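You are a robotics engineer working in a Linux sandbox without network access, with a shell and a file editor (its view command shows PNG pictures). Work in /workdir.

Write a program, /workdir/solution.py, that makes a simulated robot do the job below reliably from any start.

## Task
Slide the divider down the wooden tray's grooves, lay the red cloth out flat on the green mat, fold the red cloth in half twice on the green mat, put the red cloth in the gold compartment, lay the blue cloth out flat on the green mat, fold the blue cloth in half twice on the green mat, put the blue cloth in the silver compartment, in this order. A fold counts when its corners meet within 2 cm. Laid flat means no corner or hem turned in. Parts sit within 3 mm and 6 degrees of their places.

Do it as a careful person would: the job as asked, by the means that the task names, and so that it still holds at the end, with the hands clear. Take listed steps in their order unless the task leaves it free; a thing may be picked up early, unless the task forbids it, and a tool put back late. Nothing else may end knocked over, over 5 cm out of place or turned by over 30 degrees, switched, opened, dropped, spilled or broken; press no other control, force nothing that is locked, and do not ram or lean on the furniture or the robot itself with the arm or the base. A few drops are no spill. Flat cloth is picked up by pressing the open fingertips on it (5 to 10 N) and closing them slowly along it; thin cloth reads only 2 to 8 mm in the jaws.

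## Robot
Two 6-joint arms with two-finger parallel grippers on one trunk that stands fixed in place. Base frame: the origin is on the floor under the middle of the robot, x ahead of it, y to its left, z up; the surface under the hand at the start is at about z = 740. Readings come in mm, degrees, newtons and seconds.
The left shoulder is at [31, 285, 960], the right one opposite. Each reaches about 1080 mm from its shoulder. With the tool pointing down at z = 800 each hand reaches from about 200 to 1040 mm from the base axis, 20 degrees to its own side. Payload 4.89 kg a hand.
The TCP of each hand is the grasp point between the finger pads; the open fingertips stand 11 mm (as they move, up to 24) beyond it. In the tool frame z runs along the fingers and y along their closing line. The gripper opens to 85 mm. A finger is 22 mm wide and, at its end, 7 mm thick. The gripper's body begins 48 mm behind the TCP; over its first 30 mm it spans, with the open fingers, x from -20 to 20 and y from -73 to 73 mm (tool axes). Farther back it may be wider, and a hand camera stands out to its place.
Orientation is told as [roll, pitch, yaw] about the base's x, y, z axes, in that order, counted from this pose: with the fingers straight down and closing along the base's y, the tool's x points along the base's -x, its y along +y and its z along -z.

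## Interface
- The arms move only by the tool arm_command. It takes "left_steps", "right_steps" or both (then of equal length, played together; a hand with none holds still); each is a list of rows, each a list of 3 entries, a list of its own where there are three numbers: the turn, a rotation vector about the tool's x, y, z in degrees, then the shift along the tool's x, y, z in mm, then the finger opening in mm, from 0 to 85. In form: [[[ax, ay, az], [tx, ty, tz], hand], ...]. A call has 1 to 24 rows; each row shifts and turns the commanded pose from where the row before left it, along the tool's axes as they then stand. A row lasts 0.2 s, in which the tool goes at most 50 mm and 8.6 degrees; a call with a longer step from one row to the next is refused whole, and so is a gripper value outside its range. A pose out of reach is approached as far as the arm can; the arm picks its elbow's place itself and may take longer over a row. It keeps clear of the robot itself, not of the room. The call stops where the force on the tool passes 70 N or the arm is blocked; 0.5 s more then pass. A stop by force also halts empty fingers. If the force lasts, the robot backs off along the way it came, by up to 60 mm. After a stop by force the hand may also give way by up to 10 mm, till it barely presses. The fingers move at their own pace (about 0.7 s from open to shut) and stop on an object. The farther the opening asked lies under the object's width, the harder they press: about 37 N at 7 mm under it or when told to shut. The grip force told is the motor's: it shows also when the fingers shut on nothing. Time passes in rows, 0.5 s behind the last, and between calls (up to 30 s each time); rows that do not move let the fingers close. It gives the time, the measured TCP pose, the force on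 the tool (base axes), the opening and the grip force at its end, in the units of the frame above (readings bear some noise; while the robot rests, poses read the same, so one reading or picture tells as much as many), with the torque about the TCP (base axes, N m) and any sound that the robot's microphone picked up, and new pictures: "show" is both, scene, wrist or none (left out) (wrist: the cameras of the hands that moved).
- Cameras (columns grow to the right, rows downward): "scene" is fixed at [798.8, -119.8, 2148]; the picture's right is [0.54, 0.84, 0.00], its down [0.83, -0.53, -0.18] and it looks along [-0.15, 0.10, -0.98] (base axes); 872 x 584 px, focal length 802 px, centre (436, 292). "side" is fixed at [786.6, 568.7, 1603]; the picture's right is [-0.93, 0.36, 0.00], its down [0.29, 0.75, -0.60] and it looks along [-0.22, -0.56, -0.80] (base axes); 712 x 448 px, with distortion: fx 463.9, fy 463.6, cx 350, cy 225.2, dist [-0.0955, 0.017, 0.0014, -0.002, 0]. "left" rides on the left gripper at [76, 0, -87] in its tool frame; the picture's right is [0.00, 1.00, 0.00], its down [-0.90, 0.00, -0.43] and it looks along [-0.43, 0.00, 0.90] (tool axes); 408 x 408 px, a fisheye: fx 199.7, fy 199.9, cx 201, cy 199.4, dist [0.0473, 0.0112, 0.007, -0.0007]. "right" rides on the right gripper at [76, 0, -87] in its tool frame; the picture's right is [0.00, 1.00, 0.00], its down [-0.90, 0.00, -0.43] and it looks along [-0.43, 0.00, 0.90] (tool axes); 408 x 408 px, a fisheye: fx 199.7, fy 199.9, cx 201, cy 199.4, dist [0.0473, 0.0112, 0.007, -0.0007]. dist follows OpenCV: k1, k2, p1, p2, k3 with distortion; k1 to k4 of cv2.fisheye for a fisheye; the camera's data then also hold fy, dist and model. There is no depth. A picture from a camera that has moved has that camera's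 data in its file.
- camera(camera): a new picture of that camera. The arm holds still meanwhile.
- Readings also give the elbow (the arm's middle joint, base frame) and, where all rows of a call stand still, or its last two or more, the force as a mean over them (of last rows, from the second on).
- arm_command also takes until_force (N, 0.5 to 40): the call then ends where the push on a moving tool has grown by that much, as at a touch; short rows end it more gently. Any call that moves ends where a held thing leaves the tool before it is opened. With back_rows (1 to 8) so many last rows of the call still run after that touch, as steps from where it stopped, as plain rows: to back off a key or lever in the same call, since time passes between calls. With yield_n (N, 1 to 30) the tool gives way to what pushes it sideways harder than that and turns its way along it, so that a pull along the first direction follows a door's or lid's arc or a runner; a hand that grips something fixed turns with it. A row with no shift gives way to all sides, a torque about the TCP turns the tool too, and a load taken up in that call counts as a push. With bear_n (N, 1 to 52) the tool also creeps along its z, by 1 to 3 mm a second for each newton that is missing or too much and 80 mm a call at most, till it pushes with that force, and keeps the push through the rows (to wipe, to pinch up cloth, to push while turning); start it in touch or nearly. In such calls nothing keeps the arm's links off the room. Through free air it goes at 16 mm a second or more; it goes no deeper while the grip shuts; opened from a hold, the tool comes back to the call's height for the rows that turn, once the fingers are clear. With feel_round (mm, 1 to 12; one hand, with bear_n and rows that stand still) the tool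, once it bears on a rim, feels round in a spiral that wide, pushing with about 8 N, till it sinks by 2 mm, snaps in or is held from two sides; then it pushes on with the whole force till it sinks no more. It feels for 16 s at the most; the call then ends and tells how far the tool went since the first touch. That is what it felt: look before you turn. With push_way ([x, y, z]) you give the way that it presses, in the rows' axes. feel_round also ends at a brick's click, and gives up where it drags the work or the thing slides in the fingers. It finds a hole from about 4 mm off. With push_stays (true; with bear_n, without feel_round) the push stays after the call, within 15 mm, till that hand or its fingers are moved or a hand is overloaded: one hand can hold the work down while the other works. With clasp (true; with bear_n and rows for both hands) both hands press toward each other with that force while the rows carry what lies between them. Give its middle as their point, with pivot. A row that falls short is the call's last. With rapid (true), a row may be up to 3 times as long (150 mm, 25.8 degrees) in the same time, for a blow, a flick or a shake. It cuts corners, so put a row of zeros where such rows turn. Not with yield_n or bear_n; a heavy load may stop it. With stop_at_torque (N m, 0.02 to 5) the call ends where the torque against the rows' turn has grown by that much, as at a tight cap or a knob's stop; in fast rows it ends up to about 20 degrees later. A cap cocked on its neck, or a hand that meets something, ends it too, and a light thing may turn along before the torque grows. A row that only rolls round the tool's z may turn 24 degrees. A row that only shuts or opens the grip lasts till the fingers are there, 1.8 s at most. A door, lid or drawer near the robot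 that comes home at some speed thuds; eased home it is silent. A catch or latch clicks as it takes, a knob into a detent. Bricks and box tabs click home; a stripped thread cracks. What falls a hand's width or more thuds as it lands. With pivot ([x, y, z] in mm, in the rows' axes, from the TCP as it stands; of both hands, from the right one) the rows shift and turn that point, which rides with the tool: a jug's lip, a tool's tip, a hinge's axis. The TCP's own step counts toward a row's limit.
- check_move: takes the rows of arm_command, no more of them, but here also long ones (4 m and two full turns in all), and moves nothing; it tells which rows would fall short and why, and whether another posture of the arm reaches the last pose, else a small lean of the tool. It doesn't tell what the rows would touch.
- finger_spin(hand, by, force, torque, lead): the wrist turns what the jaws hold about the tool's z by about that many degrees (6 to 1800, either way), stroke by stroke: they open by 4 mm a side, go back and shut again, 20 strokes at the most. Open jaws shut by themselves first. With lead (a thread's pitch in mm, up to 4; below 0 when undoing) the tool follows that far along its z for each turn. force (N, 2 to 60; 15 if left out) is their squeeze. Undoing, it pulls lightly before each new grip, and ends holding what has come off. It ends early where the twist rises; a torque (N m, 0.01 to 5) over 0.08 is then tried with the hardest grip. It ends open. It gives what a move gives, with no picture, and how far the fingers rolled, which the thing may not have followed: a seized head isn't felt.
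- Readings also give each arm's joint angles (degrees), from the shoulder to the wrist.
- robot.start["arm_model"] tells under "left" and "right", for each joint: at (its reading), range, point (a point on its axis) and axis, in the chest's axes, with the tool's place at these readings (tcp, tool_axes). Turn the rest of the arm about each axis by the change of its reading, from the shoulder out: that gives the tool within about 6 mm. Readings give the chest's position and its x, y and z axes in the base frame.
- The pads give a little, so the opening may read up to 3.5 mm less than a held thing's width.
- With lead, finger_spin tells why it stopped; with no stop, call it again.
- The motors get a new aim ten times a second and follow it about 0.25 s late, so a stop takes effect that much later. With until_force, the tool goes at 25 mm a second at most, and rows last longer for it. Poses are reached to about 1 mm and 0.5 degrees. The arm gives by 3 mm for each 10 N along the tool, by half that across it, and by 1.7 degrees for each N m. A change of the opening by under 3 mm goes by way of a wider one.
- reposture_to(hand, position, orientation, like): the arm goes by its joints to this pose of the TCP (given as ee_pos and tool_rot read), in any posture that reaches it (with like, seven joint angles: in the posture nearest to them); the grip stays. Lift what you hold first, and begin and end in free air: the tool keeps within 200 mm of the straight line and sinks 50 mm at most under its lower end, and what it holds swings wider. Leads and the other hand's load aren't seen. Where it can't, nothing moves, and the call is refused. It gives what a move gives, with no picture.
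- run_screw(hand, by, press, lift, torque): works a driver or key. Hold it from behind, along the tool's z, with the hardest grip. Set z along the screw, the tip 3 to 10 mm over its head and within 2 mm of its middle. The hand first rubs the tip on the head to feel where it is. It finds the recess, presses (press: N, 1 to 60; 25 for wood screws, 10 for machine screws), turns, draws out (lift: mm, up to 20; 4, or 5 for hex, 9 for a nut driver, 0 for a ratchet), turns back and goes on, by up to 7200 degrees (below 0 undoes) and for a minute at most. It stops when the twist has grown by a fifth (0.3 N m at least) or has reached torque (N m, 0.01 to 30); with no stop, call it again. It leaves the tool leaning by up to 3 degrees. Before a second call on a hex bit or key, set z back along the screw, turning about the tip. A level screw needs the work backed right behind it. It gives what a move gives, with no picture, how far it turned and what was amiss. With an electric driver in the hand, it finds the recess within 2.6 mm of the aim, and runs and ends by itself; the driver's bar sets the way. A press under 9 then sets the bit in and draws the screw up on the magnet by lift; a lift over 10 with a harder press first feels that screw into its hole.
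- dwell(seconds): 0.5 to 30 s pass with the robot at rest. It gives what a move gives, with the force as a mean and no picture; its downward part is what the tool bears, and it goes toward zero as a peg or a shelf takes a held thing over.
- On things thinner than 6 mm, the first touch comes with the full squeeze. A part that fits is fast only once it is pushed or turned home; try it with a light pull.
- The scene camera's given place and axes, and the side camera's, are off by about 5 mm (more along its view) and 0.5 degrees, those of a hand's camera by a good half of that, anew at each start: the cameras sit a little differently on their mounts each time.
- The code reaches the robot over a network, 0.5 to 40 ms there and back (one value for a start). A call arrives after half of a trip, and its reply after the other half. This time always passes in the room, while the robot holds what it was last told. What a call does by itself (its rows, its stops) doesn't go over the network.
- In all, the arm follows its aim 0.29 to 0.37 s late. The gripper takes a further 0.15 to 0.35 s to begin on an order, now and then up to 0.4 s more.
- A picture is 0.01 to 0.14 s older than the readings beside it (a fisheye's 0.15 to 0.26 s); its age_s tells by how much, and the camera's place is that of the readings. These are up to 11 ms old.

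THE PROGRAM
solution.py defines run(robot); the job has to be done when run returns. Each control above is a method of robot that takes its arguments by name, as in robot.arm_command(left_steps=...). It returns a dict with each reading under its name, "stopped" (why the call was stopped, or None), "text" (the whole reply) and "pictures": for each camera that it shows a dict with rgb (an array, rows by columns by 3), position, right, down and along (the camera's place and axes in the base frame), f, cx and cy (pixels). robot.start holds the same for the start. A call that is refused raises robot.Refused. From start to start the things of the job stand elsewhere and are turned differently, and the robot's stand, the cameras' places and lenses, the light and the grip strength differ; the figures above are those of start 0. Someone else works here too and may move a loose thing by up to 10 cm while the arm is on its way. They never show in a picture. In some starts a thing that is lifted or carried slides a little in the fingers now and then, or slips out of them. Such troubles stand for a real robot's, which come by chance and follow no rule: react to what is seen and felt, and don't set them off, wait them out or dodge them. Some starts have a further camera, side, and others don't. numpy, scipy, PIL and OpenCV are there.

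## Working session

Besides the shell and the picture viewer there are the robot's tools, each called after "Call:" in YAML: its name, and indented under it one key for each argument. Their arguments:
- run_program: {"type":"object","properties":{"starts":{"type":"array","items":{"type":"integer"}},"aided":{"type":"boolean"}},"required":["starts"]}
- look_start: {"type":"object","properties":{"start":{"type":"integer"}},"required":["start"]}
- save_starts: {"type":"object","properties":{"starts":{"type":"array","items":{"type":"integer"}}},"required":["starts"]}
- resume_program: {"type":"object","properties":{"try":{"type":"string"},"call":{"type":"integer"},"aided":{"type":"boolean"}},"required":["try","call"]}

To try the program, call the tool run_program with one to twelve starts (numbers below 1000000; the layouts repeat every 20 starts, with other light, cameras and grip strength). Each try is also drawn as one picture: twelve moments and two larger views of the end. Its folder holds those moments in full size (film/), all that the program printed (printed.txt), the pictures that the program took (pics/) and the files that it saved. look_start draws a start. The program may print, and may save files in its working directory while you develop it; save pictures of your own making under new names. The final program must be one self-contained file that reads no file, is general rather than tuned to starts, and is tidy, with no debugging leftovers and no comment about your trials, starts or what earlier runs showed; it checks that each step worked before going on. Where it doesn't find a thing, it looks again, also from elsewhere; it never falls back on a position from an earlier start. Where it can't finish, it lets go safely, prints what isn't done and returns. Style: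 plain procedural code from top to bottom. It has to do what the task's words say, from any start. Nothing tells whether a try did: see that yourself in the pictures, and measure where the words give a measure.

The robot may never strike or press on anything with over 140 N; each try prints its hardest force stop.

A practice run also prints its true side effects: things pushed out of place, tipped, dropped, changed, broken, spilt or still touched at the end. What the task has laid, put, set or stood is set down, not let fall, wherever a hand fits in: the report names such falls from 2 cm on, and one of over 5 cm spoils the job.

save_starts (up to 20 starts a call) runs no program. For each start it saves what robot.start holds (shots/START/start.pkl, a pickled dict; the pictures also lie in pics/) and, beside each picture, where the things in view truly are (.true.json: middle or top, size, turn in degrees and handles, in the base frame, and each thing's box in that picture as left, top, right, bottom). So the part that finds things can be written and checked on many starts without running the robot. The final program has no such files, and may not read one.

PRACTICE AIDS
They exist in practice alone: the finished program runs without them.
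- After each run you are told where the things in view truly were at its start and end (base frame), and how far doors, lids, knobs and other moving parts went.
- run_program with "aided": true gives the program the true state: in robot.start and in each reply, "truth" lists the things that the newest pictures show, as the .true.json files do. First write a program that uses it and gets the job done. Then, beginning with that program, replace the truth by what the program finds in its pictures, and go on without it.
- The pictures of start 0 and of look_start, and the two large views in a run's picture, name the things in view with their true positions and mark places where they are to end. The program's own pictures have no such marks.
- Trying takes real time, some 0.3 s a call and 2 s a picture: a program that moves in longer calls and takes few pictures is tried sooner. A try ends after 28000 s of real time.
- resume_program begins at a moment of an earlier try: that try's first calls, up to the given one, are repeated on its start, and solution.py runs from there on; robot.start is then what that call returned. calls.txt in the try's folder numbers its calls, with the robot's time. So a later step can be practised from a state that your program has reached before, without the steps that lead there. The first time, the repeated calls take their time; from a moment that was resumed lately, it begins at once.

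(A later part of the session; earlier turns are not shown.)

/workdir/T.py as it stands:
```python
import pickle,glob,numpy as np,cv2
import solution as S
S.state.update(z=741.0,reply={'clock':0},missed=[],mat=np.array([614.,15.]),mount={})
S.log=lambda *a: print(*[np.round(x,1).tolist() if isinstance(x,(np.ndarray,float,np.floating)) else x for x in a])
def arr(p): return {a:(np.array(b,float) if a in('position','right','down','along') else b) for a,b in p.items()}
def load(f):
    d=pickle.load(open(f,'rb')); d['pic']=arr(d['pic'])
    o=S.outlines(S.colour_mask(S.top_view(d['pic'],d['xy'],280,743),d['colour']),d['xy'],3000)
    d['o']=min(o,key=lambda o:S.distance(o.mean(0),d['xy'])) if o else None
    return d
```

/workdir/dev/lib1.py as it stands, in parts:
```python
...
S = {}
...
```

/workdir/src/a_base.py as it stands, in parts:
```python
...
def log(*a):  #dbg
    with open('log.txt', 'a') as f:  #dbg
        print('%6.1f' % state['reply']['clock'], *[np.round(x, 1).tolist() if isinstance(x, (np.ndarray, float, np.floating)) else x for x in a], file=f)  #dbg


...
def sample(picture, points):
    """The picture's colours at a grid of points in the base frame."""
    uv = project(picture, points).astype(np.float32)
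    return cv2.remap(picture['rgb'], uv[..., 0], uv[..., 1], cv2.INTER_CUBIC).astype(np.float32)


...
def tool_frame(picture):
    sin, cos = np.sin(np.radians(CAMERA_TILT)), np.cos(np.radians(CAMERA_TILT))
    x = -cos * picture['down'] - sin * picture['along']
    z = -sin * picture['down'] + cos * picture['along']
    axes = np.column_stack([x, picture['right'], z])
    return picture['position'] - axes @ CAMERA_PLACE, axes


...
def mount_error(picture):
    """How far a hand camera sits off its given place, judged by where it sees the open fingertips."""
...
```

```bash
cd /workdir; cat > /tmp/q.py <<'E'
import glob,re
for f in sorted(glob.glob('runs/010*/log.txt')+glob.glob('runs/009*/log.txt')):
    L=open(f).read().splitlines()
    for i,l in enumerate(L):
        if 'PINCH' in l:
            try: v=eval(l.split('PINCH')[1])
            except: continue
            for k,x in enumerate(v):
                if x>3.2:
                    seq=[]
                    for m in L[i-3:i+5]:
                        if ' move ' in m:
                            parts=re.findall(r'p\[[^\]]*, ([\d.]+)\] r\[[^\]]*\] f\[[^\]]*, (-?\d+)\] o([\d.-]+) g(-?\d+)',m)
                            if len(parts)==len(v): seq.append('%s z%s f%s o%s g%s'%(m.split()[0],*parts[k])+(' SLIP' if 'left the tool' in m else ''))
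                        elif 'PINCH' in m: seq.append('*')
                    print(f[5:16],' | '.join(seq))
E
python3 /tmp/q.py | cut -c1-260
```

```text
010_start1/ 27.9 z767.5 f4 o31.4 g1 | 35.9 z767.6 f6 o5.6 g2 | 36.9 z767.9 f5 o5.2 g2 | * | 38.2 z861.3 f0 o0.0 g17 SLIP | 42.0 z1134.2 f0 o0.0 g17 | 43.6 z1134.8 f0 o0.0 g17 | 47.0 z769.8 f1 o0.0 g17
010_start1/ 59.4 z767.0 f4 o32.4 g1 | 67.8 z767.6 f6 o6.4 g3 | 68.8 z767.7 f4 o6.1 g3 | * | 73.0 z1131.2 f0 o1.8 g21 | 74.6 z1134.0 f0 o1.8 g21 | 78.0 z773.4 f2 o1.8 g21 | 79.0 z771.8 f2 o1.8 g21
010_start1/ 92.5 z767.7 f7 o28.9 g1 | 99.8 z768.7 f8 o6.3 g3 | 100.8 z768.8 f5 o6.3 g2 | * | 101.9 z817.2 f1 o0.0 g15 SLIP | 105.1 z1057.6 f1 o0.0 g14 | 106.5 z1058.2 f0 o0.0 g15 | 110.1 z784.4 f1 o0.0 g15
010_start1/ 92.5 z767.6 f8 o28.3 g1 | 99.8 z768.4 f10 o6.0 g4 | 100.8 z768.5 f3 o5.5 g3 | * | 101.9 z815.0 f1 o0.0 g17 SLIP | 105.1 z1055.8 f0 o0.0 g17 | 106.5 z1055.0 f-1 o0.0 g17 | 110.1 z787.4 f-1 o0.0 g17
010_start1/ 155.3 z766.4 f3 o27.9 g0 | 163.1 z767.0 f8 o8.0 g6 | 164.1 z767.0 f6 o8.0 g6 | * | 165.2 z796.7 f1 o0.2 g16 SLIP | 168.2 z1058.8 f-1 o0.2 g17 | 169.6 z1058.1 f0 o0.2 g16 | 173.2 z790.7 f0 o0.2 g16
010_start1/ 216.5 z766.2 f2 o31.8 g0 | 224.5 z766.9 f7 o5.2 g3 | 225.5 z767.0 f4 o5.2 g2 | * | 229.1 z1134.0 f0 o2.4 g20 | 230.8 z1135.7 f0 o2.4 g20 | 234.2 z773.9 f1 o2.4 g21 | 235.2 z770.7 f2 o2.4 g21
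010_start1/ 250.6 z766.8 f6 o32.5 g0 | 258.0 z768.4 f6 o6.8 g5 | 259.1 z768.5 f5 o6.1 g2 | * | 262.4 z1134.7 f0 o1.9 g21 | 264.1 z1133.3 f-1 o1.9 g21 | 267.5 z773.5 f1 o2.3 g21 | 268.5 z771.1 f2 o1.8 g20
010_start10 189.5 z766.7 f4 o28.1 g0 | 197.8 z767.2 f7 o5.1 g6 | 198.8 z767.4 f4 o4.8 g5 | * | 202.3 z1056.3 f0 o1.6 g39 | 203.8 z1056.5 f0 o1.6 g39 | 207.5 z788.7 f-1 o1.6 g39 | 208.8 z770.4 f-1 o1.6 g38
010_start10 224.1 z767.4 f4 o32.4 g0 | 232.4 z768.9 f7 o5.5 g6 | 233.5 z769.5 f4 o5.4 g5 | * | 236.9 z1135.2 f0 o2.5 g39 | 238.6 z1134.5 f0 o2.5 g39 | 242.0 z775.9 f8 o2.6 g38 | 243.1 z776.5 f5 o2.6 g38
010_start11 203.4 z766.1 f5 o31.7 g0 | 217.1 z767.1 f6 o7.8 g8 | 218.2 z767.5 f3 o7.8 g7 | * | 219.6 z806.9 f-1 o0.0 g21 SLIP | 223.7 z938.1 f0 o0.0 g22 | 226.8 z780.6 f0 o0.0 g22 | 227.9 z777.3 f0 o0.0 g22
010_start2/ 57.3 z766.9 f3 o28.4 g0 | 65.5 z767.5 f6 o4.5 g3 | 67.2 z767.5 f3 o4.5 g3 | * | 70.6 z1007.3 f0 o2.0 g21 | 71.9 z1007.6 f0 o2.0 g20 | 75.4 z788.3 f0 o2.0 g21 | 76.6 z771.5 f1 o2.0 g21
010_start2/ 163.8 z767.3 f8 o28.3 g1 | 171.4 z767.7 f9 o4.3 g4 | 172.4 z767.8 f4 o4.3 g3 | * | 175.5 z897.0 f-1 o1.6 g20 | 178.6 z772.2 f3 o1.9 g21 | 180.8 z879.7 f0 o14.1 g0 | 184.3 z998.6 f0 o14.1 g0
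010_start3/ 236.5 z764.9 f6 o40.1 g1 | 248.0 z767.1 f8 o5.6 g5 | 249.1 z767.3 f3 o5.6 g6 | * | 253.5 z954.1 f0 o5.6 g6 | 256.6 z780.4 f0 o5.6 g5 | 257.7 z777.4 f0 o5.6 g6 | 259.9 z768.4 f6 o39.8 g0
010_start4/ 151.1 z766.4 f5 o28.7 g1 | 159.2 z767.0 f6 o7.0 g8 | 160.2 z767.0 f5 o7.0 g8 | * | 161.8 z766.3 f4 o28.0 g0 | 163.1 z865.3 f0 o28.0 g0 | 166.1 z999.7 f0 o27.7 g0
010_start5/ 59.9 z772.0 f0 o28.6 g0 | 61.0 z767.1 f2 o28.6 g1 | 74.1 z767.3 f6 o7.6 g34 | * | 75.9 z766.9 f2 o28.5 g0 | 77.2 z865.2 f0 o28.5 g0 | 81.8 z998.6 f0 o27.7 g0
010_start5/ 87.1 z766.8 f5 o28.2 g0 | 95.2 z767.3 f7 o3.3 g4 | 96.2 z767.3 f5 o3.3 g4 | * | 99.5 z1060.6 f-1 o3.3 g4 | 101.0 z1059.7 f0 o3.3 g4 | 104.6 z789.8 f0 o3.3 g4 | 106.0 z771.8 f1 o3.3 g5
010_start6/ 185.4 z766.6 f6 o32.8 g0 | 195.1 z767.9 f8 o5.2 g10 | 196.1 z768.1 f4 o5.2 g8 | * | 200.6 z942.2 f-1 o4.8 g8 | 203.7 z778.6 f1 o4.8 g7 | 204.8 z776.5 f1 o4.8 g7 | 207.1 z770.4 f4 o31.9 g1
010_start8/ 146.9 z766.9 f0 o28.3 g0 | 154.1 z766.9 f7 o6.9 g11 | 155.2 z767.0 f3 o6.9 g12 | * | 158.6 z1006.7 f0 o1.6 g30 | 160.4 z1007.7 f0 o1.6 g30 | 163.9 z789.6 f0 o1.6 g30 | 165.1 z771.5 f2 o1.6 g30
```

```bash
cd /workdir; cat > /tmp/q.py <<'E'
import pickle,numpy as np,cv2
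D=pickle.load(open('runs/004_start0/D.pkl','rb'))
print(type(D), list(D.keys()) if isinstance(D,dict) else len(D))
ims=[]
for k in ['L0','D0','D1','T0','T1','T2']:
    v=D[k]; p=v if 'rgb' in v else v[0]
    print(k,{a:(np.round(b,2).tolist() if not isinstance(b,str) and a!='rgb' and a!='truth' else '') for a,b in p.items() if a in('position','along','tcp')})
    im=cv2.resize(p['rgb'][:,:,::-1],None,fx=1.3,fy=1.3,interpolation=cv2.INTER_CUBIC); cv2.putText(im,k,(5,20),0,.7,(0,255,255),2); ims.append(im)
cv2.imwrite('pics/a.png',np.vstack([np.hstack(ims[:3]),np.hstack(ims[3:])]))
E
python3 /tmp/q.py
```

```text
<class 'dict'> ['L0', 'L1', 'L2', 'L3', 'D0', 'D1', 'T0', 'T1', 'T2', 'R0', 'R1', 'R2', 'R3']Traceback (most recent call last):
  File "/tmp/q.py", line 7, in <module>
    print(k,{a:(np.round(b,2).tolist() if not isinstance(b,str) and a!='rgb' and a!='truth' else '') for a,b in p.items() if a in('position','along','tcp')})
                ~~~~~~~~^^^^^
    return _wrapfunc(a, 'round', decimals=decimals, out=out)
    return _wrapit(obj, method, *args, **kwds)
    conv = _array_converter(obj)
ValueError: setting an array element with a sequence. The requested array has an inhomogeneous shape after 2 dimensions. The detected shape was (2, 3) + inhomogeneous part.
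```

View /workdir/pics/a.png

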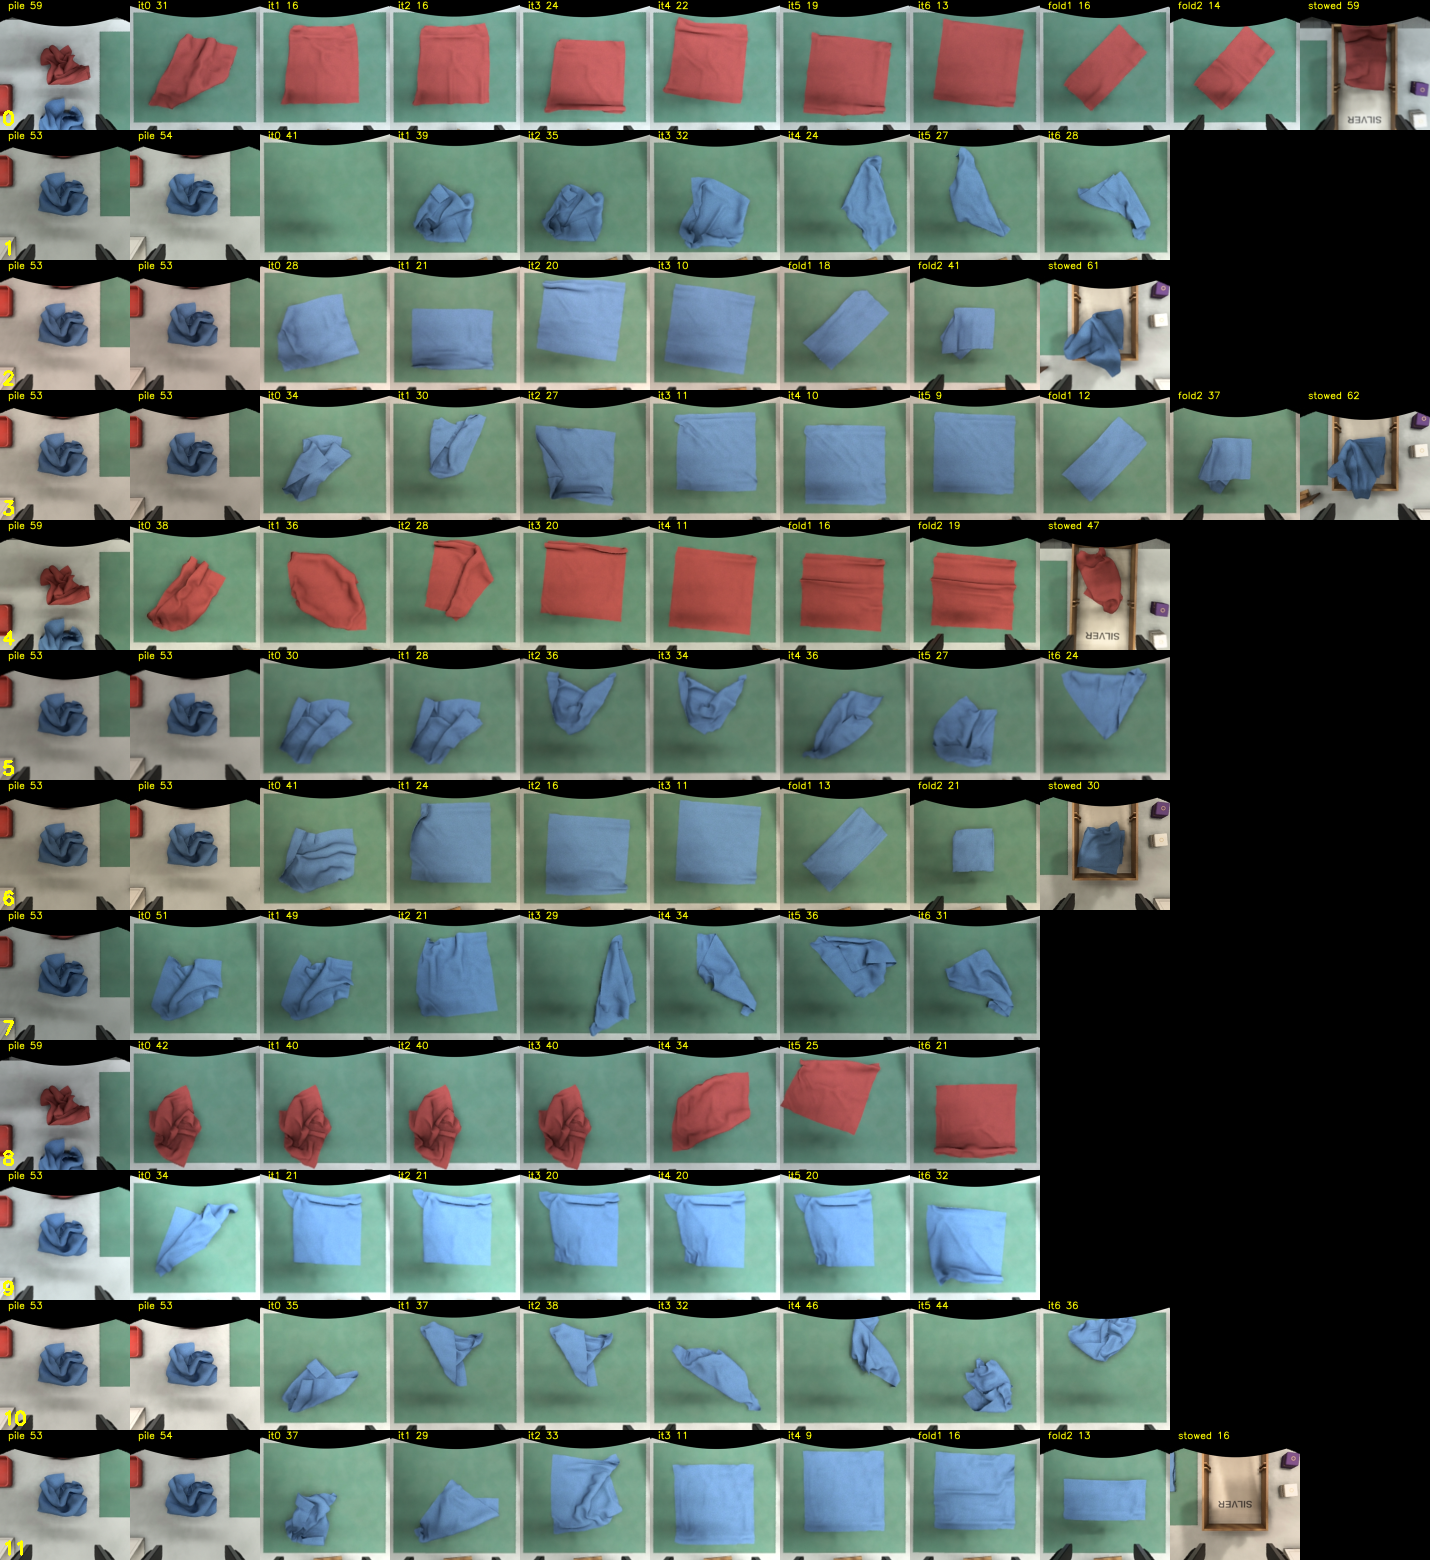

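```bash
cd /workdir; cat > /tmp/q.py <<'E'
import pickle,numpy as np,cv2
D=pickle.load(open('runs/004_start0/D.pkl','rb'))
ims=[]
for k in ['L0','D0','D1','T0','T1','T2']:
    p=D[k]
    print(k,np.round(p['position']),np.round(p['along'],2),np.round(p['tcp'][0]))
    im=cv2.resize(p['rgb'][:,:,::-1],None,fx=1.3,fy=1.3,interpolation=cv2.INTER_CUBIC); cv2.putText(im,k,(5,20),0,.7,(0,255,255),2); ims.append(im)
cv2.imwrite('pics/b.png',np.vstack([np.hstack(ims[:3]),np.hstack(ims[3:])]))
E
python3 /tmp/q.py
```

```text
L0 [ 613.   15. 1087.] [ 0.43 -0.   -0.9 ] [ 690.   16. 1001.]
D0 [828.  84. 947.] [ 0.39 -0.2  -0.9 ] [896.  49. 861.]
D1 [800.  38. 946.] [ 0.2   0.38 -0.9 ] [835. 107. 861.]
T0 [587. 310. 946.] [-0.01  0.43 -0.9 ] [586. 386. 860.]
T1 [586. 350. 915.] [-0.01  0.43 -0.9 ] [584. 426. 829.]
T2 [588. 316. 986.] [ 0.43  0.02 -0.9 ] [664. 320. 900.]
```

View /workdir/pics/b.png

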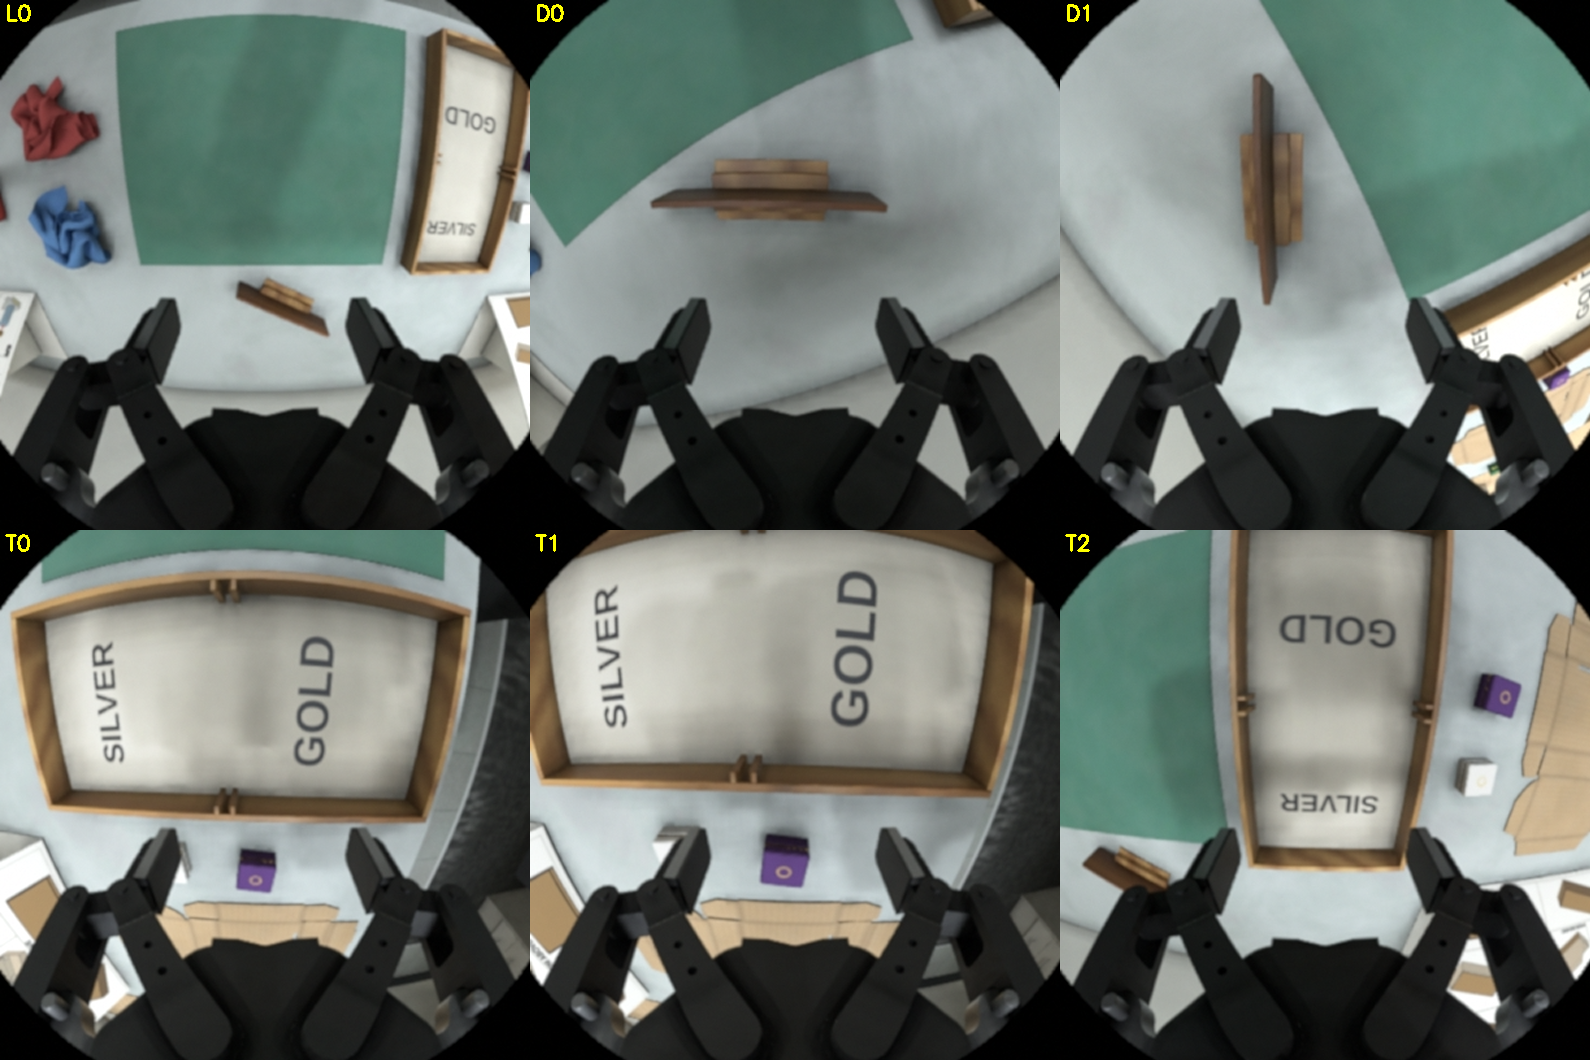

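```bash
cd /workdir; cat > /tmp/q.py <<'E'
from T import *
rows=[]
for st in (0,2,4):
    D=pickle.load(open(f'runs/004_start{st}/D.pkl','rb'))
    e=S.mount_error(arr(D['L1'])); print(st,e,[S.mount_error(arr(D[k])) for k in('L0','L2','L3')])
    ims=[]
    for k in ['T0','T1','T2']:
        p=arr(D[k]); p['position']=p['position']+S.tool_frame(p)[1]@e
        for cy in (250,410):
            s=np.arange(-25,25,.2); x,y=np.meshgrid(614+s,cy+s,indexing='ij')
            im=S.sample(p,np.stack([x,y,x*0+780],-1))[:,:,::-1]
            im=(255*(np.clip(im,0,255)/255)**.7).astype(np.uint8).copy()
            for yy in (242,247,413,418):
                for xx in (611.5,616.5): cv2.circle(im,(int((yy-cy+25)*5),int((xx-614+25)*5)),1,(0,255,255),-1)
            ims.append(im)
    rows.append(np.hstack(ims))
cv2.imwrite('pics/b.png',np.vstack(rows))
E
python3 /tmp/q.py
```

```text
0 [ 2.41162412 -0.49336795 -4.51714815] [array([ 1.7165482 , -0.70530295, -4.32450326]), array([ 2.40993715, -0.75726942, -4.61937264]), array([ 1.86930086, -0.63617982, -4.4465993 ])]
2 [-2.38919996  0.99723547  4.80096289] [None, array([-2.45183246,  0.91518325,  4.69633508]), array([-2.85616796,  0.87826281,  4.89026705])]
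4 [ 0.07305071 -0.31830486 -1.00639423] [None, array([ 0.21539044, -0.57980026, -1.11246813]), array([-0.36217081, -0.47956974, -0.96885521])]
```

View /workdir/pics/b.png

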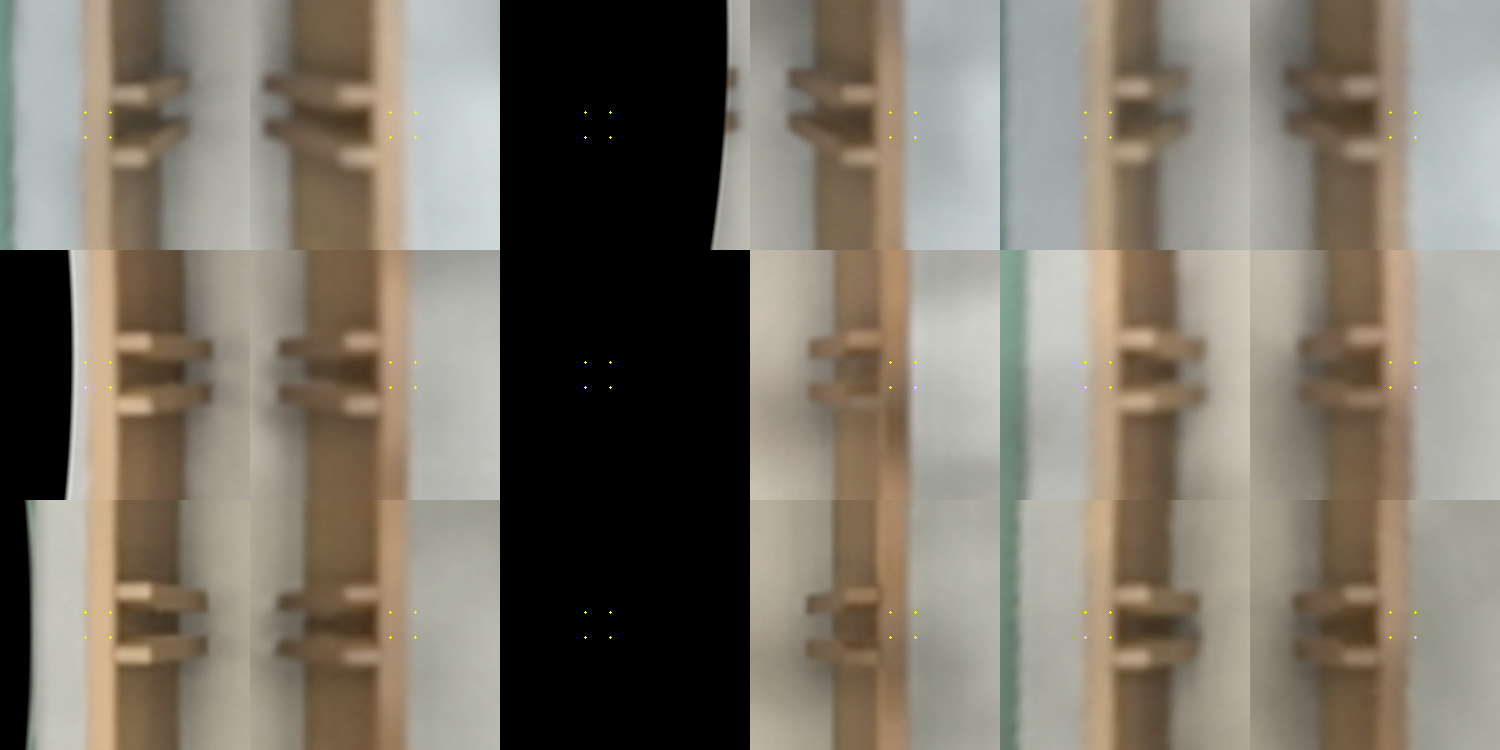

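```bash
cd /workdir; cat > /tmp/q.py <<'E'
from T import *
def balanced(rgb):
    v=rgb.reshape(-1,3).astype(float); top=v.max(1)
    pale=v[(top>80)&(top<250)&(top-v.min(1)<0.22*top)]
    m=np.median(pale,0); return np.clip(rgb*(m.mean()/m),0,255).astype(np.float32),m
rows=[]
for st in (0,2,4):
    D=pickle.load(open(f'runs/004_start{st}/D.pkl','rb')); ims=[]
    for k in ['L0','D1','T0']:
        v,m=balanced(D[k]['rgb']); print(st,k,m)
        r,g,b=cv2.split(v); t=r+g+b+25
        w=np.minimum((r-b)/t,np.minimum(4*(g-b)/t,4*(r-g)/t))
        im=np.zeros(v.shape,np.uint8); im[w>.05]=(120,0,0); im[w>.08]=(0,160,0); im[w>.12]=(0,200,200); im[w>.18]=(255,255,255)
        ims.append(cv2.resize(im,(330,330),interpolation=cv2.INTER_NEAREST))
    rows.append(np.hstack(ims))
cv2.imwrite('pics/b.png',np.vstack(rows))
E
python3 /tmp/q.py
```

```text
0 L0 [174. 182. 179.]
0 D1 [167. 177. 175.]
0 T0 [175. 176. 169.]
2 L0 [176.  176.5 167. ]
2 D1 [151. 152. 143.]
2 T0 [174. 167. 151.]
4 L0 [169. 169. 154.]
4 D1 [164. 162. 149.]
4 T0 [177. 170. 149.]
```

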